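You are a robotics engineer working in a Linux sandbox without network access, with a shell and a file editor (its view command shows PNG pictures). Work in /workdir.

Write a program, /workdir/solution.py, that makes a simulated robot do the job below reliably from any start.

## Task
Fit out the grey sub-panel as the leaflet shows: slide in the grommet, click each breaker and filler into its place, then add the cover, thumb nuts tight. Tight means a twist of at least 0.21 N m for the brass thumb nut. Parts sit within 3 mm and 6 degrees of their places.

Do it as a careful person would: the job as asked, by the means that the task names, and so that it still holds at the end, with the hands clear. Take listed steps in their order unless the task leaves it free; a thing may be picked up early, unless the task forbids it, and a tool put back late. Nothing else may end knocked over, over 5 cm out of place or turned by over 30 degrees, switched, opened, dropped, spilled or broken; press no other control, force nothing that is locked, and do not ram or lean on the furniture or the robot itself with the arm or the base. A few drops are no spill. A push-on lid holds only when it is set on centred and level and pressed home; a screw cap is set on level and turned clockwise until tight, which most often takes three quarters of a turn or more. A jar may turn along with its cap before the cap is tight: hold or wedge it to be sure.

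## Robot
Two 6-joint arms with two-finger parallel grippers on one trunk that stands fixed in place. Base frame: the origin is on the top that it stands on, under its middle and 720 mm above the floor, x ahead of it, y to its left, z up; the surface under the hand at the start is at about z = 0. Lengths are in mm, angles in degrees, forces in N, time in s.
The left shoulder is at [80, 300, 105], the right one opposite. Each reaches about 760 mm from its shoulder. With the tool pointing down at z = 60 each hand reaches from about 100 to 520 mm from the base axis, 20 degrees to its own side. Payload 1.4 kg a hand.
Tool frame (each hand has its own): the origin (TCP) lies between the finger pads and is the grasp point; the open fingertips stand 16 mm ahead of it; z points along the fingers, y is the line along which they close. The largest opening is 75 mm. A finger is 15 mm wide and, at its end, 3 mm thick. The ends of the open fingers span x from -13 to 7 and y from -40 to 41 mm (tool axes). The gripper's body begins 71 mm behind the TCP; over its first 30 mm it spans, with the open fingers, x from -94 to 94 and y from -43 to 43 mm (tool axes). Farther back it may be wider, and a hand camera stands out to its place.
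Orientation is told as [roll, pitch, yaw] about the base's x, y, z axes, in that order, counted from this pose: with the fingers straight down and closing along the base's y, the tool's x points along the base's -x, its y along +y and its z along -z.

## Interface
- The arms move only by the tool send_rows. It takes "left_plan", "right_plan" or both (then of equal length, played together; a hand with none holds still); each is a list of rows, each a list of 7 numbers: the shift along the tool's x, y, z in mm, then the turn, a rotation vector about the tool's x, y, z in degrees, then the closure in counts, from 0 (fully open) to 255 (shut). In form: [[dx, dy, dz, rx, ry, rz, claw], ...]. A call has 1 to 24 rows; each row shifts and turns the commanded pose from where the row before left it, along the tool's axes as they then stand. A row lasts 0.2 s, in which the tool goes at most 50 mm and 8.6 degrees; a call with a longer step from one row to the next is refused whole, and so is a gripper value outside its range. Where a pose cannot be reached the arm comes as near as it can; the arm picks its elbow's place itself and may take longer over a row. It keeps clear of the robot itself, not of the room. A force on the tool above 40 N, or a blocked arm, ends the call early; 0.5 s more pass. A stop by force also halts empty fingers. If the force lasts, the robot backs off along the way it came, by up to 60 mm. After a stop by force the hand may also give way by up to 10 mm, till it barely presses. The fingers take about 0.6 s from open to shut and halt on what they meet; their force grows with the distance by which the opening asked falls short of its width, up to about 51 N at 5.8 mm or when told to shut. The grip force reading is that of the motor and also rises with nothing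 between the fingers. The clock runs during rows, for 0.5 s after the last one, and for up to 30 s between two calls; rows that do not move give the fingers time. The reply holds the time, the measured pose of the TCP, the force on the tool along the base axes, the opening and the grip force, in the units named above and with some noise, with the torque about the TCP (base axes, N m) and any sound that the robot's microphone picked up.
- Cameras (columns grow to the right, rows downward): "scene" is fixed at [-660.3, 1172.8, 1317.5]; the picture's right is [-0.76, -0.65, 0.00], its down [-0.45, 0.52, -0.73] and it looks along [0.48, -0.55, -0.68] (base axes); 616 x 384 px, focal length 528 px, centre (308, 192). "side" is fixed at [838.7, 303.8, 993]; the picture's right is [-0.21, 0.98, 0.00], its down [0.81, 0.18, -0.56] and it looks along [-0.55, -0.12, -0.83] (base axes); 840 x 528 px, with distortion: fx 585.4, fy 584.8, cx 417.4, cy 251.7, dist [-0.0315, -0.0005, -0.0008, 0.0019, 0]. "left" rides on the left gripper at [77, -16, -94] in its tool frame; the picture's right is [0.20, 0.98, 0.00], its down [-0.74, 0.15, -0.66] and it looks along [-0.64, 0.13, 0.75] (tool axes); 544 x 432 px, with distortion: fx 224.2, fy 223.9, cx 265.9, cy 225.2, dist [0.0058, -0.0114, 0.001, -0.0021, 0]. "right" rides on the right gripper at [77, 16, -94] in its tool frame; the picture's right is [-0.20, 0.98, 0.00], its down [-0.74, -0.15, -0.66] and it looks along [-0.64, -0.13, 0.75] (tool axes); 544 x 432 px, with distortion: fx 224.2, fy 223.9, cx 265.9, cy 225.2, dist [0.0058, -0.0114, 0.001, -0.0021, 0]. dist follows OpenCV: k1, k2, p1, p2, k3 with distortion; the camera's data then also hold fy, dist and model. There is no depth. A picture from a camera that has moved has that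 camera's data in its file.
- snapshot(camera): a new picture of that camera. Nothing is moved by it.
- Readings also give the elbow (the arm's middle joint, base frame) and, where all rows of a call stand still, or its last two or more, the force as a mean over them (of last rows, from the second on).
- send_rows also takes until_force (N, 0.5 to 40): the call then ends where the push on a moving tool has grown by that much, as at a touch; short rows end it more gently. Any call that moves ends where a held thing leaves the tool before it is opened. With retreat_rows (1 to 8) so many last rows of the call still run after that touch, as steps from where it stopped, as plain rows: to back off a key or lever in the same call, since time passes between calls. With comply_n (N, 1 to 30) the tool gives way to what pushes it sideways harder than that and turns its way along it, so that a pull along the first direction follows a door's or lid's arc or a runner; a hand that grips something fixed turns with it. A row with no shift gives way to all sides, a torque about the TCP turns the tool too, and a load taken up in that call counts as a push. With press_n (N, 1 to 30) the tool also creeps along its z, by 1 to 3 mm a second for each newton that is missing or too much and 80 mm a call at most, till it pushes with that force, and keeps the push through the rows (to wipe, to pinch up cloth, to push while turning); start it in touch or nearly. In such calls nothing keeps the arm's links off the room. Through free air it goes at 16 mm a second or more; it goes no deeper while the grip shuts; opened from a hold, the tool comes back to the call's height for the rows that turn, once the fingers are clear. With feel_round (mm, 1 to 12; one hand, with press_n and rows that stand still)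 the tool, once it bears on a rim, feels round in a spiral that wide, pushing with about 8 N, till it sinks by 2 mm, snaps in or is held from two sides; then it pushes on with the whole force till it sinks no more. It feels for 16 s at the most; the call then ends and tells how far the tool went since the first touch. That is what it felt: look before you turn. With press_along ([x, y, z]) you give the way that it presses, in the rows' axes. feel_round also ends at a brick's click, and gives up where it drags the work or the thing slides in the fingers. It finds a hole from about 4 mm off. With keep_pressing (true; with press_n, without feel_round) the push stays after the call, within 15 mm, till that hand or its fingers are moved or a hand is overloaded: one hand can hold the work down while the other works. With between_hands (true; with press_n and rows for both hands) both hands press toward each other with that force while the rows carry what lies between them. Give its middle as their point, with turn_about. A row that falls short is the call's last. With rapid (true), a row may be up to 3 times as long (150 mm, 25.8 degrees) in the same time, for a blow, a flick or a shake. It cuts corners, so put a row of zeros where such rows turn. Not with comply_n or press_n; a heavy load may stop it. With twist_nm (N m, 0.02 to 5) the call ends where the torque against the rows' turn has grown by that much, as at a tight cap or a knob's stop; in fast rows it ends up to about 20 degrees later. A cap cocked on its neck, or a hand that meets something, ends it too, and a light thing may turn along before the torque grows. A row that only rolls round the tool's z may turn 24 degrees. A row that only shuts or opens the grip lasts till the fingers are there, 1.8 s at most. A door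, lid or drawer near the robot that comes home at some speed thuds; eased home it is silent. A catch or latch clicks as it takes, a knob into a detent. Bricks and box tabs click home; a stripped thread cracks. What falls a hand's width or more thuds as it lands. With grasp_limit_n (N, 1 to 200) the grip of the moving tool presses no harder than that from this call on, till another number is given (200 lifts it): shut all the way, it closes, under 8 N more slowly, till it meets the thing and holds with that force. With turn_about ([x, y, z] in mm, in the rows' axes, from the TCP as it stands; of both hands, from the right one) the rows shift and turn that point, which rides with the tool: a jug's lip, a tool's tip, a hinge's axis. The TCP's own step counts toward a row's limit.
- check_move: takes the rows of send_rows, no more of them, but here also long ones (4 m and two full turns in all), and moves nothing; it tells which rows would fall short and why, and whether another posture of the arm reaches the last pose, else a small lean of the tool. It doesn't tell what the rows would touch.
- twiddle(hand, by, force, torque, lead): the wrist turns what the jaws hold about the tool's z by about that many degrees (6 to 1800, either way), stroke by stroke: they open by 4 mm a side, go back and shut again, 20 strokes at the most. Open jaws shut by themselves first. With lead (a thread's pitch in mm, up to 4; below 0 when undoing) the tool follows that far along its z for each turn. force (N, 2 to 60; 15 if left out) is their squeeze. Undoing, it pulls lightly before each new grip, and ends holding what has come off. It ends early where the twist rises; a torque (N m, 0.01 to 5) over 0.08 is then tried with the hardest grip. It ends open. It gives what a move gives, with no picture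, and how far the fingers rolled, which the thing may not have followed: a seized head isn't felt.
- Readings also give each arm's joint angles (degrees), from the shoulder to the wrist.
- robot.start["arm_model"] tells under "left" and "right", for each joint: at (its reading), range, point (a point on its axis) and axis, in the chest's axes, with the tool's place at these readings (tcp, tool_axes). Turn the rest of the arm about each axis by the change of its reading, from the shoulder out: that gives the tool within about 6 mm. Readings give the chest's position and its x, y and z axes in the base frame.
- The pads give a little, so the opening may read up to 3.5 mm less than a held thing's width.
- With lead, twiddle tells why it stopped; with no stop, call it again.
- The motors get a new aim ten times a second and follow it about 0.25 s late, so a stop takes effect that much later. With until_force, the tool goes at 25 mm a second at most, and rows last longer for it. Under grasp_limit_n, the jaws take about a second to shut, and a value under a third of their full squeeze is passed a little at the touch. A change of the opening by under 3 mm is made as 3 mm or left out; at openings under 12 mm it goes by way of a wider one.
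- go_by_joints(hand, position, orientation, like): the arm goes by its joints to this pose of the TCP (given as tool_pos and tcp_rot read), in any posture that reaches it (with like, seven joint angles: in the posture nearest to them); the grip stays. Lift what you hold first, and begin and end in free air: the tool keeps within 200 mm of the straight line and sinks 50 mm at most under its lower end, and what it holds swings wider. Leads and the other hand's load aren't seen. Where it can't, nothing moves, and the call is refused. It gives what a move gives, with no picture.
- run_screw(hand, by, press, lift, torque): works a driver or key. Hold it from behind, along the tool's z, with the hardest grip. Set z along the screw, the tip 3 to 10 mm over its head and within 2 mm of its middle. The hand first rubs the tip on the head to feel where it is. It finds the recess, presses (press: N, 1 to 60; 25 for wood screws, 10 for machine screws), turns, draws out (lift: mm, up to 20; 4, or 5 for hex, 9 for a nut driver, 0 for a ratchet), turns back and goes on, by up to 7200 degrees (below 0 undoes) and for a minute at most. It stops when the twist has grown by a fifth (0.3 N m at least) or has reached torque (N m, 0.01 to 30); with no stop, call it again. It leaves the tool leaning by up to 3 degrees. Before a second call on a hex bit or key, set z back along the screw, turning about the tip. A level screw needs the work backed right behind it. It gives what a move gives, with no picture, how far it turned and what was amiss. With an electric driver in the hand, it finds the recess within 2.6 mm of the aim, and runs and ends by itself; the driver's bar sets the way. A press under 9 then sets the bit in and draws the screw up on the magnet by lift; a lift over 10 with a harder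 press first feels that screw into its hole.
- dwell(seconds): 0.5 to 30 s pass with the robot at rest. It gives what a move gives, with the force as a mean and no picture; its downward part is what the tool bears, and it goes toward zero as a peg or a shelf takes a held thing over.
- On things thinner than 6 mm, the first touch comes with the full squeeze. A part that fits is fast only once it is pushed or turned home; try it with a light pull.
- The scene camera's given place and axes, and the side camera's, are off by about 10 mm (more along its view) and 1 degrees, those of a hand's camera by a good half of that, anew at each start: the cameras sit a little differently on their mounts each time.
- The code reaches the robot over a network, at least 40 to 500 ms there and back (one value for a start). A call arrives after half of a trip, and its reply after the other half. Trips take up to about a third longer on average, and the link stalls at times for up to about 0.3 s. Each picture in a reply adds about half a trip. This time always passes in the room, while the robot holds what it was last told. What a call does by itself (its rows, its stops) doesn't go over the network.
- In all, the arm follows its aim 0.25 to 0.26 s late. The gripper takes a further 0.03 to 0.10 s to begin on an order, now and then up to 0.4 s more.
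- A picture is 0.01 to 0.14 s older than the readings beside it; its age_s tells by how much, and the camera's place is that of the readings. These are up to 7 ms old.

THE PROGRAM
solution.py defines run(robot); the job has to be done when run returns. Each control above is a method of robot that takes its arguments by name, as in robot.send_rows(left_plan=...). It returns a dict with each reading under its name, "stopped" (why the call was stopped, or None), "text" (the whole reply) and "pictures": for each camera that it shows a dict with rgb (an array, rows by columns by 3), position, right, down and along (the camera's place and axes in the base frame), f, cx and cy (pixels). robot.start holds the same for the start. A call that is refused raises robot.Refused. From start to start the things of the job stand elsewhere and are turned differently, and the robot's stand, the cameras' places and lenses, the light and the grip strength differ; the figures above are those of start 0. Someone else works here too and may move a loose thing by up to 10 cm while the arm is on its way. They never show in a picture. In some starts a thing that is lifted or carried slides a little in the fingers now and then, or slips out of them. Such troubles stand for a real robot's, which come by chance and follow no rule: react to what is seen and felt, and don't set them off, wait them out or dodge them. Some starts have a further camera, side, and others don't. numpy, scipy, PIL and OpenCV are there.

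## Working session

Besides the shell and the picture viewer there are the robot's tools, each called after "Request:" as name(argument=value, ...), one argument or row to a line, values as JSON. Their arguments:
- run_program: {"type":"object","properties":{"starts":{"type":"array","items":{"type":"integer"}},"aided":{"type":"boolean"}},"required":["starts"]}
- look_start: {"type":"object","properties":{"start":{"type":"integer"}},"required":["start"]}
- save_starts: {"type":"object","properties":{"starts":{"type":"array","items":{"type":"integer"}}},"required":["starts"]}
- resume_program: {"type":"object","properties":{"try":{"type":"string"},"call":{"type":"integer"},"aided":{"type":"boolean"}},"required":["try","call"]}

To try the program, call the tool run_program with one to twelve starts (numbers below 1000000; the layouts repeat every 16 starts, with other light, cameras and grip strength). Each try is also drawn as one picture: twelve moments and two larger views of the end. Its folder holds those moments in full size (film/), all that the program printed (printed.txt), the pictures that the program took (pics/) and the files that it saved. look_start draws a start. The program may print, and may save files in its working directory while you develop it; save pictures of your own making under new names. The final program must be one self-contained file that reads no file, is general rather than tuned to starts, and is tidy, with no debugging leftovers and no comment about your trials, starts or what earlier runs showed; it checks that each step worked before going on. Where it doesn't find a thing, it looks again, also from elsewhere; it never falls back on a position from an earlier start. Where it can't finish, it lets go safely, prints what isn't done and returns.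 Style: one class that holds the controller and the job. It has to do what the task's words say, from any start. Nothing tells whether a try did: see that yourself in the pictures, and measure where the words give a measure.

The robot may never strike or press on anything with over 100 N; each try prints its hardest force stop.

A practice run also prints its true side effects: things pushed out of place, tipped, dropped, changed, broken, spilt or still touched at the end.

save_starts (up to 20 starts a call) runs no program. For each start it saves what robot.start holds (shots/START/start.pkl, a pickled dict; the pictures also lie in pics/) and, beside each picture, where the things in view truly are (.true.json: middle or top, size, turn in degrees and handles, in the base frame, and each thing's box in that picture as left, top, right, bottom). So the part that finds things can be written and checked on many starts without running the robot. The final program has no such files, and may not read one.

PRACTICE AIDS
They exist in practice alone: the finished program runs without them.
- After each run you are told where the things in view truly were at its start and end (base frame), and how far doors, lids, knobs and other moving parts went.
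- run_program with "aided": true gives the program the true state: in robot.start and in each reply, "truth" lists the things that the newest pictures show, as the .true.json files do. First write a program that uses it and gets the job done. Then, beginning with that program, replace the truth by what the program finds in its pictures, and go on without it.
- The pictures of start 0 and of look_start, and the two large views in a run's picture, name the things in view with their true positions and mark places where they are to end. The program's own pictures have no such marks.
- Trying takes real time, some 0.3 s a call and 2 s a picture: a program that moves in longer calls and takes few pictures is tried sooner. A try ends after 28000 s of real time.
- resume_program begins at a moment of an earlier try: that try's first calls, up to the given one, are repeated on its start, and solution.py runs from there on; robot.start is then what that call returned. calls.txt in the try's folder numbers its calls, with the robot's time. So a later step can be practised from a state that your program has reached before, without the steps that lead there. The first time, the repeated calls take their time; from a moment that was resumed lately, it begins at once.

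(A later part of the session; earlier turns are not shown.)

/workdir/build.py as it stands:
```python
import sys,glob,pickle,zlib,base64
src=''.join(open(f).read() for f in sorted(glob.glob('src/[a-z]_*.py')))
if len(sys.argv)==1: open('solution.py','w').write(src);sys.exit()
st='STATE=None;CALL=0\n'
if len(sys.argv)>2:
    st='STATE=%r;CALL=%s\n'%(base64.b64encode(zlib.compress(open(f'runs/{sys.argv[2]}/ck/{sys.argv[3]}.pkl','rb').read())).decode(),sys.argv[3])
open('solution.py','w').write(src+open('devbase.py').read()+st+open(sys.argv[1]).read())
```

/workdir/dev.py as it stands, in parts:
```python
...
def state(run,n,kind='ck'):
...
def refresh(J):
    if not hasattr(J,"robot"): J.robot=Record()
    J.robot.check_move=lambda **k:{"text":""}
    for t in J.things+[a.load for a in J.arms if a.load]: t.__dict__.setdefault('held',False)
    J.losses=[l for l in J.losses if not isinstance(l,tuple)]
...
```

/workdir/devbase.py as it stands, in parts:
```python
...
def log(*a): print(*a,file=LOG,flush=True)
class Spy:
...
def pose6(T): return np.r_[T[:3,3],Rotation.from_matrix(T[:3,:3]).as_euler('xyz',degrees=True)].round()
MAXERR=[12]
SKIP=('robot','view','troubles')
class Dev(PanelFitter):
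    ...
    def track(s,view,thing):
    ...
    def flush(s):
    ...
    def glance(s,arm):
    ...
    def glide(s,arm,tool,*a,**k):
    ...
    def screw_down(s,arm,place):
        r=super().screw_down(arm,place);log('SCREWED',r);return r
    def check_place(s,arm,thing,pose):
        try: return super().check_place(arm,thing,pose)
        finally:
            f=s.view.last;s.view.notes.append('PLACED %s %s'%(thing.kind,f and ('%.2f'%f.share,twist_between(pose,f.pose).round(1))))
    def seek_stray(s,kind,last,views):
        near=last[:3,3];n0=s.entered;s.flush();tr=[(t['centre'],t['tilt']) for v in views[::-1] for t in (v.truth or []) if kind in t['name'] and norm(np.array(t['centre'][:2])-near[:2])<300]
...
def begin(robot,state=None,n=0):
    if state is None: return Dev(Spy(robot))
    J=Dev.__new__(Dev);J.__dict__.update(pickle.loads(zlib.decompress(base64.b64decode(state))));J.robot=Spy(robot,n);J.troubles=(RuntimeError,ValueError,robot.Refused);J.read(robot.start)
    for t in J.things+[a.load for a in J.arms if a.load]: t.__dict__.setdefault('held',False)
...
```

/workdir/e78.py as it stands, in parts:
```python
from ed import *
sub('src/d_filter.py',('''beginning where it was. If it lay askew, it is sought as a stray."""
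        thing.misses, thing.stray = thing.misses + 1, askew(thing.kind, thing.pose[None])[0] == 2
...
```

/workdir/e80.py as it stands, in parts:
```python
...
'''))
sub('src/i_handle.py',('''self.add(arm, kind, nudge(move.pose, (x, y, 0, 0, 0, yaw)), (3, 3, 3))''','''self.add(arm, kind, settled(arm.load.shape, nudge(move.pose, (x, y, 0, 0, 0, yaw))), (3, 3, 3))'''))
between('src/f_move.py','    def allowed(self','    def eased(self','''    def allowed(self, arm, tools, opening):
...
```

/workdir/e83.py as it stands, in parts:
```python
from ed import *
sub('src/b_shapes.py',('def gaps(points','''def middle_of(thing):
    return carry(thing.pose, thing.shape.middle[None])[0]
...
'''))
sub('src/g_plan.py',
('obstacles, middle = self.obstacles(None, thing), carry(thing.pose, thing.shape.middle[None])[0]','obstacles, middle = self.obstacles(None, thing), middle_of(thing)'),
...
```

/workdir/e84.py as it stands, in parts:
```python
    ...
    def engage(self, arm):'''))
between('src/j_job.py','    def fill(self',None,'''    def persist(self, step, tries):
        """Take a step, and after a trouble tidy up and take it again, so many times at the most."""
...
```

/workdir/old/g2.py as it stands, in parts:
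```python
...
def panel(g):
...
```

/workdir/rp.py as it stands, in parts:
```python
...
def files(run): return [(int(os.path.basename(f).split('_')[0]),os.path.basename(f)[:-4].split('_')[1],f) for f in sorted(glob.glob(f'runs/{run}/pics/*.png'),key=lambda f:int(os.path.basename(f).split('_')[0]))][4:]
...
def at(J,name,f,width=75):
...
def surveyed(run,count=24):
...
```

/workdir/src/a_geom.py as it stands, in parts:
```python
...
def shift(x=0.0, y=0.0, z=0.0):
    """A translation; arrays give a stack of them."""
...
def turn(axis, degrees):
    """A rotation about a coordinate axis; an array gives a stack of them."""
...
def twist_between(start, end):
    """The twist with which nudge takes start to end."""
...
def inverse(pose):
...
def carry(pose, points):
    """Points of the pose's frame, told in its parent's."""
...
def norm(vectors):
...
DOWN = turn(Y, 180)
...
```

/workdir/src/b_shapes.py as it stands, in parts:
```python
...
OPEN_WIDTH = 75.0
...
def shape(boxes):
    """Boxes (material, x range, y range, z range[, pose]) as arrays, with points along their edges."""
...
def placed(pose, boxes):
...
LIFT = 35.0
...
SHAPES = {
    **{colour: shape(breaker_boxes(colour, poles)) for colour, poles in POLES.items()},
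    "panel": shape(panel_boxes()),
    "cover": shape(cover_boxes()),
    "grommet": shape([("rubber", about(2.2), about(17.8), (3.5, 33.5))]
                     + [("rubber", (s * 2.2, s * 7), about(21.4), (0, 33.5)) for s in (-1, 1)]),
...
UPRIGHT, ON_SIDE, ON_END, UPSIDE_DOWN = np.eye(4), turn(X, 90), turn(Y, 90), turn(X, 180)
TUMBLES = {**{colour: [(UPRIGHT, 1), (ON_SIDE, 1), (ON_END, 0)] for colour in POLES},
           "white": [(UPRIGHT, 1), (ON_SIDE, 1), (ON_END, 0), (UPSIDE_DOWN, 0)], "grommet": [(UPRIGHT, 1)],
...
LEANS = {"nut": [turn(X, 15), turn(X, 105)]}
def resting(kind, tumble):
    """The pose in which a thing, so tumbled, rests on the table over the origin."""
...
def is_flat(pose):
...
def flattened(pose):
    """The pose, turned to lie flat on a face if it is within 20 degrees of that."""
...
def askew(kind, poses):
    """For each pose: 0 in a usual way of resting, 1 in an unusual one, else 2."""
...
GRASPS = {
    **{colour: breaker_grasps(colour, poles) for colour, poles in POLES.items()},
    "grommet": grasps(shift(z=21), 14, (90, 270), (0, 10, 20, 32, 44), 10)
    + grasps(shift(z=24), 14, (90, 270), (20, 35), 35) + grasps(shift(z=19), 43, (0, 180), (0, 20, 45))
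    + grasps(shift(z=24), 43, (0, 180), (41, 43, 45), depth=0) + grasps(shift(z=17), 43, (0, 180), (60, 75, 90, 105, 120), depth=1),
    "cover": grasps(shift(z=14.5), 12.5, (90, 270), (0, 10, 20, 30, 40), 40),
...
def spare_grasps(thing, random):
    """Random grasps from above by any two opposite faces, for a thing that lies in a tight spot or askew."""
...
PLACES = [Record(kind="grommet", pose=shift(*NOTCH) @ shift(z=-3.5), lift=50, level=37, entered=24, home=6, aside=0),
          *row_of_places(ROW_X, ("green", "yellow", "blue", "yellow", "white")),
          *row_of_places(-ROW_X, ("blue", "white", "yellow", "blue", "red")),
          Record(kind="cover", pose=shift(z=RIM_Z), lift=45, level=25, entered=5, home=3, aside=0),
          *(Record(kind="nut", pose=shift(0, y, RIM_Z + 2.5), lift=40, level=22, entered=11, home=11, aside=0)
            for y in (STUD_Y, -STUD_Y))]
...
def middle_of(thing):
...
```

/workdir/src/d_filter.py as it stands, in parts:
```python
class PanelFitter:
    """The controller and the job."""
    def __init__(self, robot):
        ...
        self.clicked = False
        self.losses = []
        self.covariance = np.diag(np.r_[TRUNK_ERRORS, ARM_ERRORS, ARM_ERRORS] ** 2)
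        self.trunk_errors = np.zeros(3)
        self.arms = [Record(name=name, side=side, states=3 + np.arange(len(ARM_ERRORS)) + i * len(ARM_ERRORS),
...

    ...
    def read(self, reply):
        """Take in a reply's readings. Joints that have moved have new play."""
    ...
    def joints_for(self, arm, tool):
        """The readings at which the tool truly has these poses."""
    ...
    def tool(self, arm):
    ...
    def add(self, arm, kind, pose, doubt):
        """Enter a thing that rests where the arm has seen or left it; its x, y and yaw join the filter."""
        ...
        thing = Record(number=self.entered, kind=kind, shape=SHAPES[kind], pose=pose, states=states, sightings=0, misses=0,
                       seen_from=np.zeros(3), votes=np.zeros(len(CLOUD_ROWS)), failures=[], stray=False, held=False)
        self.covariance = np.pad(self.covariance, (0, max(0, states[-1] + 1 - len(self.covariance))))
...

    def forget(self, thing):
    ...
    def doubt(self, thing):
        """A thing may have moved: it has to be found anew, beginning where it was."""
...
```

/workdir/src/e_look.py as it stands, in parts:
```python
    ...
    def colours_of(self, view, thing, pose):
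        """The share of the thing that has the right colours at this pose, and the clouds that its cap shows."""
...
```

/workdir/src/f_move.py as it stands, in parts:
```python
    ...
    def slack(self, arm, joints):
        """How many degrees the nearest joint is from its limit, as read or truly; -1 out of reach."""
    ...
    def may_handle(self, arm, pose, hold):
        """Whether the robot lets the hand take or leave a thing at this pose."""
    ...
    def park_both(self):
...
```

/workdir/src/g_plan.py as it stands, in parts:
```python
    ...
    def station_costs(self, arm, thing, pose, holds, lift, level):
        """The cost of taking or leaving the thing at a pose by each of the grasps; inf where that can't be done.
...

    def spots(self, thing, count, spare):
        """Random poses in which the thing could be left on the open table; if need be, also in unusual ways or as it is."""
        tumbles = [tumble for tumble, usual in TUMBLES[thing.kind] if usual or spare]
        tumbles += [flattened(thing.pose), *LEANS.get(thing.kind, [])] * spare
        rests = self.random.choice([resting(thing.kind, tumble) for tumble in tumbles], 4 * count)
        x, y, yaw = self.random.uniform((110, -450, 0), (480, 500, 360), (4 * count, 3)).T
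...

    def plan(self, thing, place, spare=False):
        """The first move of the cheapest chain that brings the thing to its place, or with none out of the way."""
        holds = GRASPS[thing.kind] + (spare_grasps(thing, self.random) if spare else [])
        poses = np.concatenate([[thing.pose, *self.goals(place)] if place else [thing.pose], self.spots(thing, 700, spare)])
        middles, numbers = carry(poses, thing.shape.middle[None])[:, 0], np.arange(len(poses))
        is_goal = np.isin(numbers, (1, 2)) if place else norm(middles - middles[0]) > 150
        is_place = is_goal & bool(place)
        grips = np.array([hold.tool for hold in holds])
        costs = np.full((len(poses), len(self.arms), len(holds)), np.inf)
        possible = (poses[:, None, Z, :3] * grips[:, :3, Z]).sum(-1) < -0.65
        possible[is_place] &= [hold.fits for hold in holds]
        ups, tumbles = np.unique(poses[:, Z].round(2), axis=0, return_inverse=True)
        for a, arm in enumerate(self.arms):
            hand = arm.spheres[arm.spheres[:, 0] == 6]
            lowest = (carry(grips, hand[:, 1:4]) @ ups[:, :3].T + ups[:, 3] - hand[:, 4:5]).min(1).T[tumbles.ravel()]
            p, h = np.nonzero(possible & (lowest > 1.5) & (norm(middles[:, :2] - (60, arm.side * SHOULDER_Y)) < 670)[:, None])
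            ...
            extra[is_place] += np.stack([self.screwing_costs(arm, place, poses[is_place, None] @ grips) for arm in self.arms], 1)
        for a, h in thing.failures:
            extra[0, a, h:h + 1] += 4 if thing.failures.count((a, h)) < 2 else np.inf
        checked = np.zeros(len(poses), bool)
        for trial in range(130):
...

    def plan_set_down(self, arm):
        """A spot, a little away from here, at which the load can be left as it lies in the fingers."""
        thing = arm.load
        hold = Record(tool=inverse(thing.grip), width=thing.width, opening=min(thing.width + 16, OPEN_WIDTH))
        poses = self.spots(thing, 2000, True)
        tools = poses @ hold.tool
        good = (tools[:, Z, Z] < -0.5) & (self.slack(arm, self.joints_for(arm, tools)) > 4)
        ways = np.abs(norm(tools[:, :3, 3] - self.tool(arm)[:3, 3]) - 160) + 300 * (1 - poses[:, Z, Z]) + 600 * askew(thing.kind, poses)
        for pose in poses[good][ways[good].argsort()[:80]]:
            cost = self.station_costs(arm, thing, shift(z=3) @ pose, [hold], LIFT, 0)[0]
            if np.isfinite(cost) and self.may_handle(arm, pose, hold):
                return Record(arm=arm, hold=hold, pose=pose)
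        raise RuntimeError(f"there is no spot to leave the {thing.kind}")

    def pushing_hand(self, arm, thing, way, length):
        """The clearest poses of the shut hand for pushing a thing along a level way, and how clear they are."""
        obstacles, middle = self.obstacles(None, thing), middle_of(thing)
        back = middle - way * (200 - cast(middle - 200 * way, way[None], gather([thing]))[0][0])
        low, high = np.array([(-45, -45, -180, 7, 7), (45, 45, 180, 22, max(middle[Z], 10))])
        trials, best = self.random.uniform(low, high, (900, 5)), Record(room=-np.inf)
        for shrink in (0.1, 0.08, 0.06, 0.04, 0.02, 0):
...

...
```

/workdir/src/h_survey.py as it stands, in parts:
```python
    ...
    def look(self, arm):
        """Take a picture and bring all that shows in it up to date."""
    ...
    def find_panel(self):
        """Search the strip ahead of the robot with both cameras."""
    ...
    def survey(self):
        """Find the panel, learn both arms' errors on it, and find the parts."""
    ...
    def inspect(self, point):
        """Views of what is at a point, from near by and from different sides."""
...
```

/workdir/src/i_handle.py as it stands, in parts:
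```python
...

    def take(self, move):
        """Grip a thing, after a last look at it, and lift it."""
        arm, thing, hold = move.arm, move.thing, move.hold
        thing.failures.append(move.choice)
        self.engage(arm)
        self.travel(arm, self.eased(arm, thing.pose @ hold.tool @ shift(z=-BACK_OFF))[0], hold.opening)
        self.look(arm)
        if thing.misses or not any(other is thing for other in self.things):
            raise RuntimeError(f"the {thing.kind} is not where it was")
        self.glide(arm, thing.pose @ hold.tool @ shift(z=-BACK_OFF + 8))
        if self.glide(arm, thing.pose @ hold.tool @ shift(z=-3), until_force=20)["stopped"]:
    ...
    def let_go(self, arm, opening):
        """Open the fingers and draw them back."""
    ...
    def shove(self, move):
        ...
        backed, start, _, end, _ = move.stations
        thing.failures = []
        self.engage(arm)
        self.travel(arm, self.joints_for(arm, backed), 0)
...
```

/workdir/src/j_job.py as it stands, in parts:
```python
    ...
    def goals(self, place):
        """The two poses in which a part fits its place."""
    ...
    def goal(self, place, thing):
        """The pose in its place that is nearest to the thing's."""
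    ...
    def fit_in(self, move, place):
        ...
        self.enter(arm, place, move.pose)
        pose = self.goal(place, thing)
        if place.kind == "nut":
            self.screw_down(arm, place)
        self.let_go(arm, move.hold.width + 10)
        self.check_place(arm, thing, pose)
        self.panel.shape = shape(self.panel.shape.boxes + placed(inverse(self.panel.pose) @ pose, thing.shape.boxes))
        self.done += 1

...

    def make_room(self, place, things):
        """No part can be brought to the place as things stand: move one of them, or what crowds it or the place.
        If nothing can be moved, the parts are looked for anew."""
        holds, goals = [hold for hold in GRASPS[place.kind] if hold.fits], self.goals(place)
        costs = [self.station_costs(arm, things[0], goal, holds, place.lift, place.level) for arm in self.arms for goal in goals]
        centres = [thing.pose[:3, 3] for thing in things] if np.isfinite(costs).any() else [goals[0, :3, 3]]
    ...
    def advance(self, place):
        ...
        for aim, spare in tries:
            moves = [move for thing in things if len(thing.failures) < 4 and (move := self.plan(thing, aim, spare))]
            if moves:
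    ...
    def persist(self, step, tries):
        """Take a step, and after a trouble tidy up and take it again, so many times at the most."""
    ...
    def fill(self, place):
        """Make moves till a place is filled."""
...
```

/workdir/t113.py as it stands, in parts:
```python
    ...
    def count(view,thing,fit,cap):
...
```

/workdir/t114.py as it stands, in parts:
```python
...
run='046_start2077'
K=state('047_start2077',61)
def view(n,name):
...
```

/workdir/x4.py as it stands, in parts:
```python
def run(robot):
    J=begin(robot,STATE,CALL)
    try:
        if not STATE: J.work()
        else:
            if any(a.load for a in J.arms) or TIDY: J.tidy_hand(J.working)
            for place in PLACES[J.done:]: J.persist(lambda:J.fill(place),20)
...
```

```bash
cd /workdir; cp -r src old/src_final_c; python3 - <<'E'
import re
def sub(f,a,b):
    s=open(f).read();assert s.count(a)==1,(f,a,s.count(a));open(f,'w').write(s.replace(a,b))
# 3: place check
s=open('src/j_job.py').read()
i=s.index('    def check_place(');j=s.index('    def make_room(')
s=s[:i]+'''    def shows_in_place(self, view, thing, place):
        """Whether a picture shows the thing in its place. It tells the distance only half as well as the direction."""
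        pose = self.goal(place, thing)
        fit = self.fit(view, thing, pose, pose, np.diag(np.square([3, 3, 4, 3, 3, 3])))
        if not fit or fit.share < 0.42 or self.colours_of(view, thing, pose)[0] < 0.6:
            return False
        miss, ray = twist_between(pose, fit.pose), (pose - view.camera)[:3, 3]
        return norm(miss[:3] - 0.5 * ray * (ray @ miss[:3]) / (ray @ ray)) < 3.5 and norm(miss[3:]) < 6

    def check_place(self, arm, thing, place):
        """Raise unless the thing shows in its place: from here, from higher up, or else from two other sides."""
        if self.shows_in_place(self.glance(arm), thing, place):
            return
        self.glide(arm, shift(z=30) @ self.tool(arm))
        if self.shows_in_place(self.look(arm), thing, place):
            return
        self.doubt(thing)
        if sum(self.shows_in_place(view, thing, place) for view in self.inspect(middle_of(thing))) < 2:
            raise RuntimeError(f"the {thing.kind} is not in its place")

'''+s[j:]
open('src/j_job.py','w').write(s)
sub('src/j_job.py','''        pose = self.goal(place, thing)
        if place.kind == "nut":
            self.screw_down(arm, place)
        self.let_go(arm, move.hold.width + 10)
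        self.check_place(arm, thing, pose)
        self.panel.shape = shape(self.panel.shape.boxes + placed(inverse(self.panel.pose) @ pose, thing.shape.boxes))
''','''        if place.kind == "nut":
            self.screw_down(arm, place)
        self.let_go(arm, move.hold.width + 10)
        self.check_place(arm, thing, place)
        self.panel.shape = shape(self.panel.shape.boxes + placed(place.pose, thing.shape.boxes))
''')
# 2: close miss
sub('src/i_handle.py','''    def take(self, move):''','''    def look_closely(self, arm, thing):
        """Raise unless the thing shows where it was. One that is missed twice at a spot may lie a little aslant."""
        spot = middle_of(thing)
        if any(norm(spot - other) < 8 for other in self.missed) and self.track(view := self.glance(arm), thing) is False:
            fit = self.fit(view, thing, thing.pose, thing.pose, np.diag(np.square([3, 3, 3, 5, 5, 3])))
            thing.pose = (fit or thing).pose
        self.look(arm)
        if thing.misses or not any(other is thing for other in self.things):
            self.missed.append(spot)
            raise RuntimeError(f"the {thing.kind} is not where it was")

    def take(self, move):''')
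sub('src/i_handle.py','''hold.opening)
        self.look(arm)
        if thing.misses or not any(other is thing for other in self.things):
            raise RuntimeError(f"the {thing.kind} is not where it was")
''','''hold.opening)
        self.look_closely(arm, thing)
''')
sub('src/i_handle.py','''        self.look(arm)
        if thing.misses:
            raise RuntimeError(f"the {thing.kind} is not where it was")
''','''        self.look_closely(arm, thing)
''')
sub('src/d_filter.py','''        self.losses = []
''','''        self.losses = []
        self.missed = []
''')
# 1: set down
sub('src/g_plan.py','''    def spots(self, thing, count, spare):
        """Random poses in which the thing could be left on the open table; if need be, also in unusual ways or as it is."""
        tumbles = [tumble for tumble, usual in TUMBLES[thing.kind] if usual or spare]
        tumbles += [flattened(thing.pose), *LEANS.get(thing.kind, [])] * spare
''','''    def spots(self, thing, count, tumbles):
        """Random poses in which the thing, tumbled in one of these ways, could be left on the open table."""
''')
sub('src/g_plan.py','''        """The first move of the cheapest chain that brings the thing to its place, or with none out of the way."""
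        holds = GRASPS[thing.kind] + (spare_grasps(thing, self.random) if spare else [])
        poses = np.concatenate([[thing.pose, *self.goals(place)] if place else [thing.pose], self.spots(thing, 700, spare)])
''','''        """The first move of the cheapest chain that brings the thing to its place, or with none out of the way.

        With spare, unusual grasps and ways of resting are tried too."""
        holds = GRASPS[thing.kind] + (spare_grasps(thing, self.random) if spare else [])
        tumbles = [tumble for tumble, usual in TUMBLES[thing.kind] if usual or spare]
        tumbles += [flattened(thing.pose), *LEANS.get(thing.kind, [])] * spare
        poses = np.concatenate([[thing.pose, *self.goals(place)] if place else [thing.pose], self.spots(thing, 700, tumbles)])
''')
sub('src/g_plan.py','''        ups, tumbles = np.unique(''','''        ups, which = np.unique(''')
sub('src/g_plan.py','''.T[tumbles.ravel()]''','''.T[which.ravel()]''')
s=open('src/g_plan.py').read()
i=s.index('    def plan_set_down(');j=s.index('    def pushing_hand(')
s=s[:i]+'''    def plan_set_down(self, arm):
        """A spot, a little away from here, at which the load can be left as it lies in the fingers.

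        The usual ways of resting come first; last, it is let go from the upright hand, or just above the table."""
        thing = arm.load
        hold = Record(tool=inverse(thing.grip), width=thing.width, opening=min(thing.width + 16, OPEN_WIDTH))
        tumbles = np.array([*FACES, *LEANS.get(thing.kind, [])])
        tumbles = [*tumbles[np.argsort(2 * askew(thing.kind, tumbles) - tumbles[:, Z, Z], kind="stable")], DOWN @ thing.grip]
        for gap, tumble in itertools.product((0, 8), tumbles):
            poses = shift(z=gap) @ self.spots(thing, 500, [tumble])
            tools = poses @ hold.tool
            good = (tools[:, Z, Z] < -0.5) & (tools[:, Z, 3] < 80) & (self.slack(arm, self.joints_for(arm, tools)) > 4)
            ways = np.abs(norm(tools[good, :3, 3] - self.tool(arm)[:3, 3]) - 160)
            for pose in poses[good][ways.argsort()[:60]]:
                cost = self.station_costs(arm, thing, shift(z=3) @ pose, [hold], LIFT, 0)[0]
                if np.isfinite(cost) and self.may_handle(arm, pose, hold):
                    return Record(arm=arm, hold=hold, pose=pose)
        raise RuntimeError(f"there is no spot to leave the {thing.kind}")

'''+s[j:]
open('src/g_plan.py','w').write(s)
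sub('src/b_shapes.py','''TUMBLES = {**''','''FACES = [UPRIGHT, ON_SIDE, inverse(ON_SIDE), ON_END, inverse(ON_END), UPSIDE_DOWN]
TUMBLES = {**''')
E
grep -n "def inverse" -A8 src/a_geom.py; grep -n "spots(" src/*.py devbase.py; cat src/a_geom.py | sed -n 1,60p
```

```text
51:def inverse(pose):
52-    return np.linalg.inv(pose)
53-
54-
55-def carry(pose, points):
56-    """Points of the pose's frame, told in its parent's."""
57-    return points @ np.swapaxes(pose[..., :3, :3], -1, -2) + pose[..., None, :3, 3]
58-
59-
src/g_plan.py:37:    def spots(self, thing, count, tumbles):
src/g_plan.py:56:        poses = np.concatenate([[thing.pose, *self.goals(place)] if place else [thing.pose], self.spots(thing, 700, tumbles)])
src/g_plan.py:112:            poses = shift(z=gap) @ self.spots(thing, 500, [tumble])
"""Fit out the sub-panel: grommet, breakers and fillers, cover and thumb nuts.

Lengths are in mm and angles in degrees; a pose is a 4 x 4 matrix. The hand cameras
find the things and, in the same filter, the errors of the arms' own readings.
"""
import itertools
import re
from types import SimpleNamespace as Record

import cv2
import numpy as np
from scipy.spatial.transform import Rotation

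X, Y, Z = 0, 1, 2
BATCH = 40000  # So many pairs of a point or ray and a box are worked out at once.


def shift(x=0.0, y=0.0, z=0.0):
    """A translation; arrays give a stack of them."""
    offset = np.stack(np.broadcast_arrays(x, y, z), -1)
    pose = np.tile(np.eye(4), offset.shape[:-1] + (1, 1))
    pose[..., :3, 3] = offset
    return pose


def turn(axis, degrees):
    """A rotation about a coordinate axis; an array gives a stack of them."""
    angle = np.radians(degrees)
    pose = np.tile(np.eye(4), np.shape(angle) + (1, 1))
    i, j = (axis + 1) % 3, (axis + 2) % 3
    pose[..., i, i] = pose[..., j, j] = np.cos(angle)
    pose[..., j, i] = np.sin(angle)
    pose[..., i, j] = -np.sin(angle)
    return pose


def nudge(pose, twist):
    """The pose shifted, and turned about its own origin, along its parent's axes."""
    twist = np.asarray(twist, float)
    moved = shift(*(pose[:3, 3] + twist[..., :3]).T)
    moved[..., :3, :3] = Rotation.from_rotvec(twist[..., 3:], degrees=True).as_matrix() @ pose[:3, :3]
    return moved


def twist_between(start, end):
    """The twist with which nudge takes start to end."""
    spin = Rotation.from_matrix(end[..., :3, :3] @ np.swapaxes(start[..., :3, :3], -1, -2))
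    return np.concatenate([end[..., :3, 3] - start[..., :3, 3], spin.as_rotvec(degrees=True)], -1)


def inverse(pose):
    return np.linalg.inv(pose)


def carry(pose, points):
    """Points of the pose's frame, told in its parent's."""
    return points @ np.swapaxes(pose[..., :3, :3], -1, -2) + pose[..., None, :3, 3]


def norm(vectors):
```

```bash
cd /workdir; cat > t116.py <<'E'
from dev import *
import textwrap,os
from multiprocessing import Pool
old=open('old/src_final_c/g_plan.py').read()
def meth(name,new):
    i=old.index('    def %s('%name);j=old.index('\n    def ',i+10);return textwrap.dedent(old[i:j]).replace('def '+name,'def '+new).replace('self.spots(','self.spots0(')
exec(meth('spots','spots0'));exec(meth('plan_set_down','psd0'));PanelFitter.spots0=spots0;PanelFitter.psd0=psd0
def one(seed):
    rng=np.random.default_rng(seed);run='047_start2077';J=state(run,61);J.random=rng;J.may_handle=lambda *a:True
    kind=['grommet','grommet','nut','blue','green','white'][seed%6];t=[t for t in J.things if t.kind==kind or 0]
    t=t[0] if t else J.add(J.arms[0],kind,np.eye(4),(1,1,1));J.forget(t);arm=J.arms[seed%2]
    tumble=FACES[rng.integers(6)]@turn(X,rng.normal()*15)@turn(Y,rng.normal()*15);t.pose=shift(300,0)@turn(Z,rng.uniform(0,360))@resting(kind,tumble)
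    holds=[h for h in spare_grasps(t,rng) if carry(t.pose@h.tool,np.array([(-7,0,16),(6,0,16)]))[:,2].min()>2]
    if not holds: return None
    h=holds[rng.integers(len(holds))];t.grip=shift(rng.normal()*2,0,rng.normal()*2)@turn(Y,rng.normal()*8)@inverse(h.tool);t.width=h.width;arm.load=t;out=[kind]
    for f in(J.psd0,J.plan_set_down):
        t0=time.process_time()
        try: m=f(arm);r='ask%d flat%d z%.0f'%(askew(kind,m.pose[None])[0],is_flat(m.pose),carry(m.pose,t.shape.corners)[:,2].min())
        except RuntimeError: r='FAIL'
        out+=[r,round(time.process_time()-t0,1)]
    return out
R=[r for r in Pool(os.cpu_count()).map(one,range(150)) if r]
import collections
for k,n in sorted(collections.Counter((r[0],r[1],r[3]) for r in R).items()): print(k,n)
print(len(R),np.percentile([r[2] for r in R],[50,90,100]),np.percentile([r[4] for r in R],[50,90,100]))
E
nproc; time python3 t116.py
```

```text
2
('blue', 'FAIL', 'ask1 flat1 z0') 1
('blue', 'ask0 flat1 z0', 'ask0 flat1 z0') 11
('blue', 'ask1 flat1 z0', 'ask1 flat1 z0') 5
('blue', 'ask2 flat0 z0', 'ask0 flat1 z0') 1
('blue', 'ask2 flat0 z0', 'ask2 flat0 z-0') 1
('blue', 'ask2 flat0 z0', 'ask2 flat1 z0') 2
('blue', 'ask2 flat1 z0', 'ask2 flat1 z0') 4
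('green', 'ask0 flat1 z0', 'ask0 flat1 z0') 6
('green', 'ask1 flat1 z0', 'ask1 flat1 z0') 14
('green', 'ask2 flat0 z0', 'ask1 flat1 z0') 2
('green', 'ask2 flat0 z0', 'ask2 flat0 z-0') 1
('green', 'ask2 flat1 z0', 'ask2 flat1 z0') 2
('grommet', 'FAIL', 'ask0 flat1 z8') 1
('grommet', 'FAIL', 'ask2 flat0 z-0') 1
('grommet', 'FAIL', 'ask2 flat0 z0') 3
('grommet', 'FAIL', 'ask2 flat1 z0') 6
('grommet', 'FAIL', 'ask2 flat1 z8') 1
('grommet', 'ask0 flat1 z-0', 'ask0 flat1 z0') 1
('grommet', 'ask0 flat1 z0', 'ask0 flat1 z0') 3
('grommet', 'ask2 flat0 z0', 'ask2 flat0 z-0') 1
('grommet', 'ask2 flat0 z0', 'ask2 flat1 z0') 6
('grommet', 'ask2 flat1 z0', 'ask2 flat1 z0') 27
('nut', 'FAIL', 'ask1 flat1 z0') 1
('nut', 'FAIL', 'ask2 flat0 z-0') 1
('nut', 'FAIL', 'ask2 flat0 z8') 1
('nut', 'FAIL', 'ask2 flat1 z0') 1
('nut', 'ask0 flat1 z0', 'ask0 flat1 z0') 2
('nut', 'ask1 flat1 z0', 'ask1 flat1 z0') 12
('nut', 'ask2 flat0 z0', 'ask2 flat1 z0') 1
('nut', 'ask2 flat1 z0', 'ask2 flat1 z0') 6
('white', 'FAIL', 'ask1 flat1 z0') 1
('white', 'ask0 flat1 z0', 'ask0 flat1 z0') 13
('white', 'ask1 flat1 z0', 'ask1 flat1 z0') 8
('white', 'ask2 flat0 z0', 'ask0 flat1 z0') 2
('white', 'ask2 flat0 z0', 'ask1 flat1 z0') 1
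150 [0.2 0.6 0.7] [0.2 0.6 2.4]
real	0m57.326s
user	1m43.682s
sys	0m0.119s
```

```bash
cd /workdir; python3 - <<'E'
def sub(f,a,b):
    s=open(f).read();assert s.count(a)==1,(f,a,s.count(a));open(f,'w').write(s.replace(a,b))
s=open('src/i_handle.py').read()
i=s.index('    def look_closely(');j=s.index('    def take(')
s=s[:i]+'''    def look_closely(self, arm, thing, lenient):
        """Raise unless the thing shows where it was; if lenient, it may turn out to lie a little aslant."""
        if lenient and self.track(view := self.glance(arm), thing) is False:
            fit = self.fit(view, thing, thing.pose, thing.pose, np.diag(np.square([3, 3, 3, 5, 5, 3])))
            thing.pose = (fit or thing).pose
        self.look(arm)
        if thing.misses or not any(other is thing for other in self.things):
            raise RuntimeError(f"the {thing.kind} is not where it was")

'''+s[j:]
open('src/i_handle.py','w').write(s)
sub('src/i_handle.py','''        thing.failures.append(move.choice)
''','''        self.attempts.append((middle_of(thing), move.choice))
''')
sub('src/i_handle.py','''hold.opening)
        self.look_closely(arm, thing)
''','''hold.opening)
        self.look_closely(arm, thing, len(self.tried_on(thing)) > 1)
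''')
sub('src/i_handle.py','''        self.look_closely(arm, thing)
''','''        self.look_closely(arm, thing, True)
''')
sub('src/i_handle.py','''        thing.failures = []
''','')
sub('src/d_filter.py','self.missed = []','self.attempts = []')
sub('src/d_filter.py',' failures=[],','')
sub('src/g_plan.py','''        for a, h in thing.failures:
            extra[0, a, h:h + 1] += 4 if thing.failures.count((a, h)) < 2 else np.inf
''','''        for a, h in (failures := self.tried_on(thing)):
            extra[0, a, h:h + 1] += 4 if failures.count((a, h)) < 2 else np.inf
''')
sub('src/g_plan.py','''    def plan(self, thing, place, spare=False):''','''    def tried_on(self, thing):
        """The hands and grasps that have been tried on the thing where it lies now."""
        return [choice for spot, choice in self.attempts if norm(spot - middle_of(thing)) < 8]

    def plan(self, thing, place, spare=False):''')
sub('src/j_job.py','len(thing.failures) < 4','len(self.tried_on(thing)) < 4')
sub('src/j_job.py','''        holds, goals = [hold for hold in GRASPS[place.kind] if hold.fits], self.goals(place)
''','''        self.attempts = []
        holds, goals = [hold for hold in GRASPS[place.kind] if hold.fits], self.goals(place)
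''')
sub('devbase.py','''    def check_place(s,arm,thing,pose):
        try: return super().check_place(arm,thing,pose)
        finally:
            f=s.view.last;s.view.notes.append('PLACED %s %s'%(thing.kind,f and ('%.2f'%f.share,twist_between(pose,f.pose).round(1))))
''','''    def shows_in_place(s,view,thing,place):
        r=super().shows_in_place(view,thing,place);f=view.last;log('  #%d PLACED %s %s'%(view.n,thing.kind,f and ('%.2f'%f.share,twist_between(s.goal(place,thing),f.pose).round(1))),r);return r
''')
sub('devbase.py',"J.troubles=(RuntimeError,ValueError,robot.Refused);J.read(robot.start)","J.troubles=(RuntimeError,ValueError,robot.Refused);J.read(robot.start);J.__dict__.setdefault('attempts',[])")
sub('dev.py','''    if not hasattr(J,"robot"): J.robot=Record()
''','''    if not hasattr(J,"robot"): J.robot=Record()
    J.__dict__.setdefault('attempts',[])
''')
E
grep -n "failures\|attempts\|tried_on" src/*.py
cat > t117.py <<'E'
from rp import *
run='049_start3021';J=surveyed(run);J.__dict__.setdefault('attempts',[]);F={n:(name,f) for n,name,f in files(run)};J.things=[J.panel]+[t for t in J.things if t.kind=='leaflet']
for p in PLACES[:-1]: J.panel.shape=shape(J.panel.shape.boxes+placed(p.pose,SHAPES[p.kind].boxes))
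J.done=13;place=PLACES[-1];t=Record(kind='nut',shape=SHAPES['nut'],pose=J.goals(place)[0])
for n in sorted(F):
    if not 1110<n<1230: continue
    arm=at(J,*F[n],38 if n<1114 else 75);v=J.glance(arm);p=J.track(v,J.panel);pose=J.goal(place,t)
    fit=J.fit(v,t,pose,pose,np.diag(np.square([3,3,4,3,3,3])))
    print(n,p,'d %.0f'%norm((pose-v.camera)[:3,3]),J.shows_in_place(v,t,place),fit and (round(float(fit.share),2),len(fit.edges),twist_between(pose,fit.pose).round(1)),'%.2f'%J.colours_of(v,t,pose)[0])
E
python3 t117.py
```

```text
src/d_filter.py:17:        self.attempts = []
src/g_plan.py:49:    def tried_on(self, thing):
src/g_plan.py:51:        return [choice for spot, choice in self.attempts if norm(spot - middle_of(thing)) < 8]
src/g_plan.py:81:        for a, h in (failures := self.tried_on(thing)):
src/g_plan.py:82:            extra[0, a, h:h + 1] += 4 if failures.count((a, h)) < 2 else np.inf
src/i_handle.py:43:        self.attempts.append((middle_of(thing), move.choice))
src/i_handle.py:46:        self.look_closely(arm, thing, len(self.tried_on(thing)) > 1)
src/j_job.py:164:        self.attempts = []
src/j_job.py:196:            moves = [move for thing in things if len(self.tried_on(thing)) < 4 and (move := self.plan(thing, aim, spare))]
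1111 True d 168 True (0.63, 78, array([ 2.8,  0.1,  3. ,  0.1, -0.1,  0.1])) 0.94
1113 True d 195 False (0.83, 86, array([ 3.5,  0.6,  5.3,  0.3, -0.3, -0.9])) 0.93
1115 True d 267 True (1.0, 32, array([ 0.7, -0.9,  2.9,  0.3,  0.1,  0. ])) 0.97
1117 True d 242 True (0.89, 88, array([ 1.3,  0.3,  2.1, -1.2, -1.1,  0.2])) 0.94
1119 True d 279 True (0.8, 100, array([ 0. ,  0.6,  1.3,  0.4, -0. , -0.4])) 0.95
1121 True d 239 True (0.91, 82, array([ 1. , -0.1,  0.7, -0.4,  0. ,  0.5])) 0.99
1123 True d 203 True (0.75, 84, array([ 0.6, -0.3,  2.9,  1.2,  0.3,  0.3])) 0.90
1125 True d 285 True (0.95, 73, array([ 0.7, -0.3,  1.4, -1. , -0.9, -1.6])) 0.97
1127 True d 251 True (0.91, 74, array([ 0.9, -0.6,  1.4, -0.2,  0.2,  0.1])) 0.83
1129 True d 244 True (0.78, 94, array([ 0.7, -0.7,  0.8, -0.5,  0.3,  1.1])) 0.94
1131 False d 203 True (0.71, 94, array([ 0.6, -1.5, -0.8, -0.2,  0.9, -0.5])) 0.88
1134 True d 192 True (0.77, 86, array([ 0.7, -1.7,  1.1, -1. , -0. ,  0.6])) 0.94
1136 True d 229 True (0.87, 78, array([ 0.4, -1.4,  1.7, -0.2,  0.8,  0.8])) 0.95
1138 True d 210 True (0.68, 92, array([ 1. , -1. , -0.5,  0.5, -0.4, -0. ])) 0.87
1140 True d 232 True (0.7, 86, array([ 0.7, -0.9, -0.9,  0.4, -0.6,  0.3])) 0.89
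1145 False d 164 True (0.82, 84, array([ 0.7, -0.7,  1.3,  1.9, -1.1,  1.6])) 0.92
1148 True d 132 True (0.78, 74, array([ 2. ,  0.9,  1.8,  1.8, -1.2,  1.5])) 0.92
1155 True d 260 True (0.97, 88, array([ 1.4, -0. ,  1.8, -1.1,  0. ,  0.8])) 0.93
1157 True d 218 True (0.8, 82, array([ 1.2, -0.8,  0.3, -1.4,  0.2,  0.2])) 0.97
1159 True d 244 True (0.76, 103, array([ 1. , -0.6,  0.7, -0.9, -0. ,  0.1])) 0.91
1161 True d 241 False None 0.50
1163 True d 274 True (0.88, 72, array([ 0.3, -0.3,  1.4, -1.2, -0.1,  0.5])) 0.91
1165 True d 261 True (0.9, 86, array([-1.4, -0.3,  1.1, -1.2, -0.8, -0.4])) 0.94
1167 True d 223 True (0.83, 72, array([-0.6, -0.8,  1.1, -1. ,  0.3, -0.4])) 0.91
1169 True d 221 True (0.81, 88, array([ 0.8, -0.6, -0. ,  1.6,  0.2,  1. ])) 0.87
1171 True d 193 True (0.6, 40, array([ 1.7, -0.2, -1.2,  0.8,  0.1, -0.2])) 0.93
1173 True d 202 True (0.79, 89, array([-0.1, -0.3, -1. ,  0.8,  0.6, -1.1])) 0.94
1175 True d 231 True (0.67, 64, array([ 0.5, -1.1,  0.8,  0.7,  0.1,  0.1])) 0.93
1177 True d 226 True (0.61, 94, array([ 1.2, -0.1,  1.5, -0.4, -0.4, -1.3])) 0.87
1179 True d 268 True (0.83, 59, array([ 0.8, -1.2, -0.9,  0.2, -0.1,  0.3])) 0.87
1182 True d 169 True (0.83, 84, array([-0.4, -0.6,  1.4,  0.4, -1.1, -0.3])) 0.93
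1185 True d 129 True (0.81, 78, array([ 0.3, -0.9,  0.4,  0.8,  0.8, -1.2])) 0.94
1198 True d 212 True (0.69, 84, array([ 1. , -1.2,  0.6, -1. ,  0. , -0.8])) 0.86
1200 True d 210 True (0.81, 74, array([ 0.5, -0.2,  1.4, -0.5,  0.1, -0.3])) 0.89
1202 True d 215 True (0.83, 78, array([ 0.1, -0.4,  1.6,  0.1,  0.9, -0.5])) 0.91
1204 True d 219 True (0.65, 92, array([ 0.5, -1. , -1.3,  0.9,  0.5,  0.8])) 0.87
1206 True d 238 True (0.71, 100, array([ 0.7, -1.2, -0.5,  0.9,  0.4,  1.1])) 0.87
1208 True d 240 True (0.67, 87, array([ 1.4, -1.6, -0.5, -0.2, -0.3, -0.2])) 0.88
1210 True d 234 True (0.65, 89, array([ 1.6, -1.5, -0.9,  0.2,  0.3, -0.9])) 0.86
1212 True d 254 False None 0.04
1214 True d 202 True (0.57, 92, array([ 0.1, -1.2,  0.3, -0. ,  0.2, -0.2])) 0.93
1216 True d 212 True (0.8, 104, array([ 2.5, -0.6, -1.6,  0.2, -0.6, -0.1])) 0.86
1218 True d 238 True (0.78, 106, array([ 0.9, -1.5, -0.9, -0.5, -0.8, -0.9])) 0.79
1220 True d 277 True (0.79, 102, array([ 1.3, -0.9,  0.1, -0.1, -0.2, -0.6])) 0.87
1222 True d 302 True (0.86, 92, array([ 1.1, -1.3,  2.1,  1.2, -1.3,  0.4])) 0.93
1226 True d 163 True (0.9, 84, array([ 0.7, -0.5,  1. ,  2.3,  1.1,  1.6])) 0.94
1229 False d 132 True (0.9, 84, array([0.3, 0.3, 1.5, 2.5, 0.9, 1.3])) 0.96
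```

```bash
cd /workdir; cat > x14.py <<'E'
def run(robot):
    st=dict(robot.dwell(seconds=1));st['pictures']={n:robot.snapshot(camera=n)['pictures'][n] for n in('left','right')}
    spy=Spy(robot);spy.start=st;J=Dev(spy);J.done=DONE
    try:
        J.find_panel()
        for p in PLACES[:DONE]: J.panel.shape=shape(J.panel.shape.boxes+placed(p.pose,SHAPES[p.kind].boxes))
        J.survey()
        for place in PLACES[DONE:DONE+1]: J.persist(lambda:J.fill(place),20)
        J.park_both()
    except Exception: J.flush();log(traceback.format_exc());print('FAILED',end=' ')
    print('done',J.done,'calls',J.robot.n,'cpu %.0f'%time.process_time())
DONE=1
E
python3 build.py x14.py; sed -n 205,212p runs/049_start3023/calls.txt | cut -c1-150
```

```text
205 499.8 s send_rows
206 500.0 s check_move
207 505.6 s send_rows
208 507.4 s send_rows
209 507.6 s snapshot
210 510.9 s send_rows
211 515.9 s send_rows
212 516.0 s snapshot
```

Request:
resume_program(
  try="049_start3023",
  call=210,
)

```text
start 3023: the program ran to its end; ended at 990 s after 218 calls; force stops 0; side effects: none; picture: runs/051_start3023/film.png
truly, at the start (base frame, mm): black cable grommet middle [110.0, 515.0, 17.0], turned 114.0 degrees; grey panel cover middle [457.0, 546.0, 13.0], turned -1.0 degrees; green double breaker middle [307.0, -175.0, 25.0], turned -179.0 degrees; yellow single breaker middle [409.0, -108.0, 12.0], turned 18.0 degrees; blue single breaker middle [189.0, -374.0, 12.0], turned -177.0 degrees; yellow single breaker middle [227.0, -278.0, 12.0], turned 33.0 degrees; white blank filler middle [46.0, -112.0, 12.0], turned 148.0 degrees; blue single breaker middle [334.0, -282.0, 12.0], turned -147.0 degrees; white blank filler middle [75.0, 103.0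, 12.0], turned -130.0 degrees; yellow single breaker middle [450.0, 25.0, 12.0], turned -111.0 degrees; blue single breaker middle [506.0, -141.0, 12.0], turned 139.0 degrees; red double breaker middle [303.0, -74.0, 25.0], turned -143.0 degrees; brass thumb nut middle [53.0, 508.0, 9.0], turned -83.0 degrees; brass thumb nut middle [267.0, 667.0, 9.0], turned -94.0 degrees; leaflet middle [622.0, 150.0, 133.0], turned -90.0 degrees
truly, at the end (base frame, mm): black cable grommet middle [188.0, 141.0, 39.0], turned -90.0 degrees; grey panel cover middle [457.0, 546.0, 13.0], turned -1.0 degrees; green double breaker middle [340.0, 191.0, 45.0], turned 90.0 degrees; yellow single breaker middle [409.0, -108.0, 12.0], turned 18.0 degrees; blue single breaker middle [189.0, -374.0, 12.0], turned -177.0 degrees; yellow single breaker middle [227.0, -278.0, 12.0], turned 33.0 degrees; white blank filler middle [46.0, -112.0, 12.0], turned 148.0 degrees; blue single breaker middle [334.0, -282.0, 12.0], turned -147.0 degrees; white blank filler middle [75.0, 103.0, 12.0], turned -130.0 degrees; yellow single breaker middle [450.0, 25.0, 12.0], turned -111.0 degrees; blue single breaker middle [506.0, -141.0, 12.0], turned 139.0 degrees; red double breaker middle [333.0, -99.0, 25.0], turned -145.0 degrees; brass thumb nut middle [53.0, 508.0, 9.0], turned -83.0 degrees; brass thumb nut middle [267.0, 667.0, 9.0], turned -94.0 degrees; handle dome middle [245.0, -805.0, 16.0], turned -90.0 degrees
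85 Trouble: the green is not where it was.
126 Trouble: the green has slipped out of the fingers.
135 Trouble: the green is not where it was.
done 2 calls 215 cpu 42
```

```bash
cd /workdir; grep -v "^     miss\|  #[0-9]* [lr] [0-9]" runs/051_start3023/log.txt | sed -n '/^CK/,$p' | cut -c1-230 | head -70
```

```text
CK 82 advance 1 green missing [] t728 cpu 28
  #83 check every row is in reach
TAKE green95 left tilt 45 w 50 at [314. -39.  29. 171.  90.   0.] -> [225. -84.   0.   0.   0. -59.] last False cost 18
  #85 look l pan1:0.74/1.4 gre95:0.38/0.7! red11:0.79/0.7 yel7:0.96/0.7 yel12:0.87/1.9 blu35:0.90/1.0 gre96:0.46/5.2
ERR the green is not where it was 
CK 85 tidy t733 cpu 29
CK 87 advance 1 green missing ['green'] t737 cpu 29
  #89 look l pan1:0.81/1.3 gre96:0.51/1.4 red11:0.76/0.7 yel7:0.98/0.8 blu79:0.98/1.0
  #92 check every row is in reach
TAKE green96 right tilt 45 w 50 at [315. -38.  29. 171.  90.   0.] -> [251. -90.   0.   0.   0.  98.] last False cost 22
  #95 look r gre96:0.43/1.8!
  #96 look r pan1:0.59/1.2 red11:0.67/0.3 lea6:0.95/3.3
  #99 look r 
  #106 look r red11:0.66/2.4 LOAD True 0.70>0.91 [-0.   0.1 -0.1]
  #113 look r red11:0.92/2.7 gre97:0.85/1.6
CK 113 advance 1 green missing [] t788 cpu 32
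TAKE green97 left tilt 0 w 58 at [253. -88.   0.   0.   0.  97.] -> [375. 182.  14.   0.   0. 178.] last True cost 8
  #117 look l red11:0.79/0.6 gre97:0.82/1.7 yel12:0.93/0.8 whi5:0.88/1.0 blu88:0.96/6.3
  #120 look l gre97:0.80/0.9
ERR the green has slipped out of the fingers 
CK 126 tidy t817 cpu 33
CK 126 advance 1 green missing ['green'] t817 cpu 33
  #128 look l pan1:0.76/1.0 red11:0.01/0.0! yel7:0.84/0.5 yel8:0.84/0.2 blu79:0.97/0.5 red98:0.77/3.0 gre99:0.69/1.4
  #130 look l pan1:0.81/1.3 gre99:0.53/1.3 red98:0.92/0.3 yel8:0.97/0.4 yel7:0.92/0.8
TAKE green99 right tilt 120 w 58 at [ 358.  -55.   25.   90.    0. -135.] -> [ 212. -142.   25.   90.    0.   53.] last False cost 33
  #135 look r pan1:0.58/3.6 red98:0.56/1.0 gre99:0.32/0.8! gre100:0.30/5.8! gre101:0.55/13.3 gre102:0.31/1.5! gre103:0.53/8.9
ERR the green is not where it was 
CK 135 tidy t845 cpu 36
CK 136 advance 1 green missing ['green'] t849 cpu 36
  #138 look r pan1:0.73/3.7 red98:0.86/0.2 yel7:0.88/0.7 yel8:0.79/0.6 gre104:0.44/2.8! gre105:0.45/1.4
  #141 check every row is in reach
  #140 look r pan1:0.64/2.1 gre105:0.66/1.2 red98:0.81/0.2 yel7:0.87/0.9 yel8:0.90/0.4 lea6:1.00/1.2
TAKE green105 right tilt 120 w 58 at [ 358.  -55.   25.   90.    0. -138.] -> [ 202. -222.   25.   90.    0. -159.] last False cost 37
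  #143 look r gre105:0.42/3.6!
  #144 look r pan1:0.62/1.3 red98:0.52/0.7
  #147 look r 
  #154 look r pan1:0.78/3.4 red98:0.81/2.0 LOAD True 0.08>0.94 [ 2.   5.8 -1.7]
  #160 look r pan1:0.57/1.7 gre106:0.99/2.0 red98:0.82/1.4
CK 160 advance 1 green missing [] t887 cpu 40
TAKE green106 left tilt 42 w 58 at [ 201. -222.   25.   90.    0. -159.] -> [ 157. -137.    0.    0.    0.  -69.] last False cost 20
  #165 look l gre106:0.76/4.0 red98:0.85/2.0 blu35:0.89/0.7 blu88:0.69/1.1
  #168 look l gre106:0.75/2.2
  #177 look l yel12:0.90/3.7 whi5:0.93/0.5 LOAD True 0.04>0.89 [-1.4 -1.9 -1.1]
  #186 look l gre107:0.60/3.7 yel12:0.72/2.0
CK 186 advance 1 green missing [] t937 cpu 41
TAKE green107 left tilt 0 w 58 at [ 157. -141.    0.    0.    0.  -69.] -> [375. 182.  14.   0.   0. 178.] last True cost 9
  #189 look l gre107:0.97/1.8 yel12:0.90/1.3 whi5:0.99/1.5 red98:0.88/0.6 blu35:0.93/1.0
  #192 look l gre107:0.93/0.4
  #200 look l pan1:0.71/0.7 lea6:0.97/1.8 LOAD True 0.24>0.78 [-0.2 -0.2  0.7]
  #202 look l pan1:0.58/0.5 LOAD True 0.66>0.63 [-0. -0. -0.]
     == settle [ 0.  -0.8 11.3 -0.1  0.1 -0.2]
     == press [ 0.3 -0.6  4.3 -0.4 -0.2 -0.2]
     == press [ 0.3 -0.4  2.7 -0.3 -0.9 -0. ]
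     == press [-0.1 -0.7 -0.5 -0.1 -2.5 -0.2]
     == press [ 0.4 -1.1 -1.   0.2 -1.4 -0.2]
  #212 PLACED green ('0.85', array([-1.1,  0.1, -0.7,  1. ,  0.1, -0.2])) True
  #212 look l 
```

```bash
cd /workdir; sed -i 's/^MAXERR=\[12\]/MAXERR=[22]/' devbase.py; python3 build.py x4.py; df -h . | tail -1
```

```text
/dev/vda        252G   32G   50G  39% /
```

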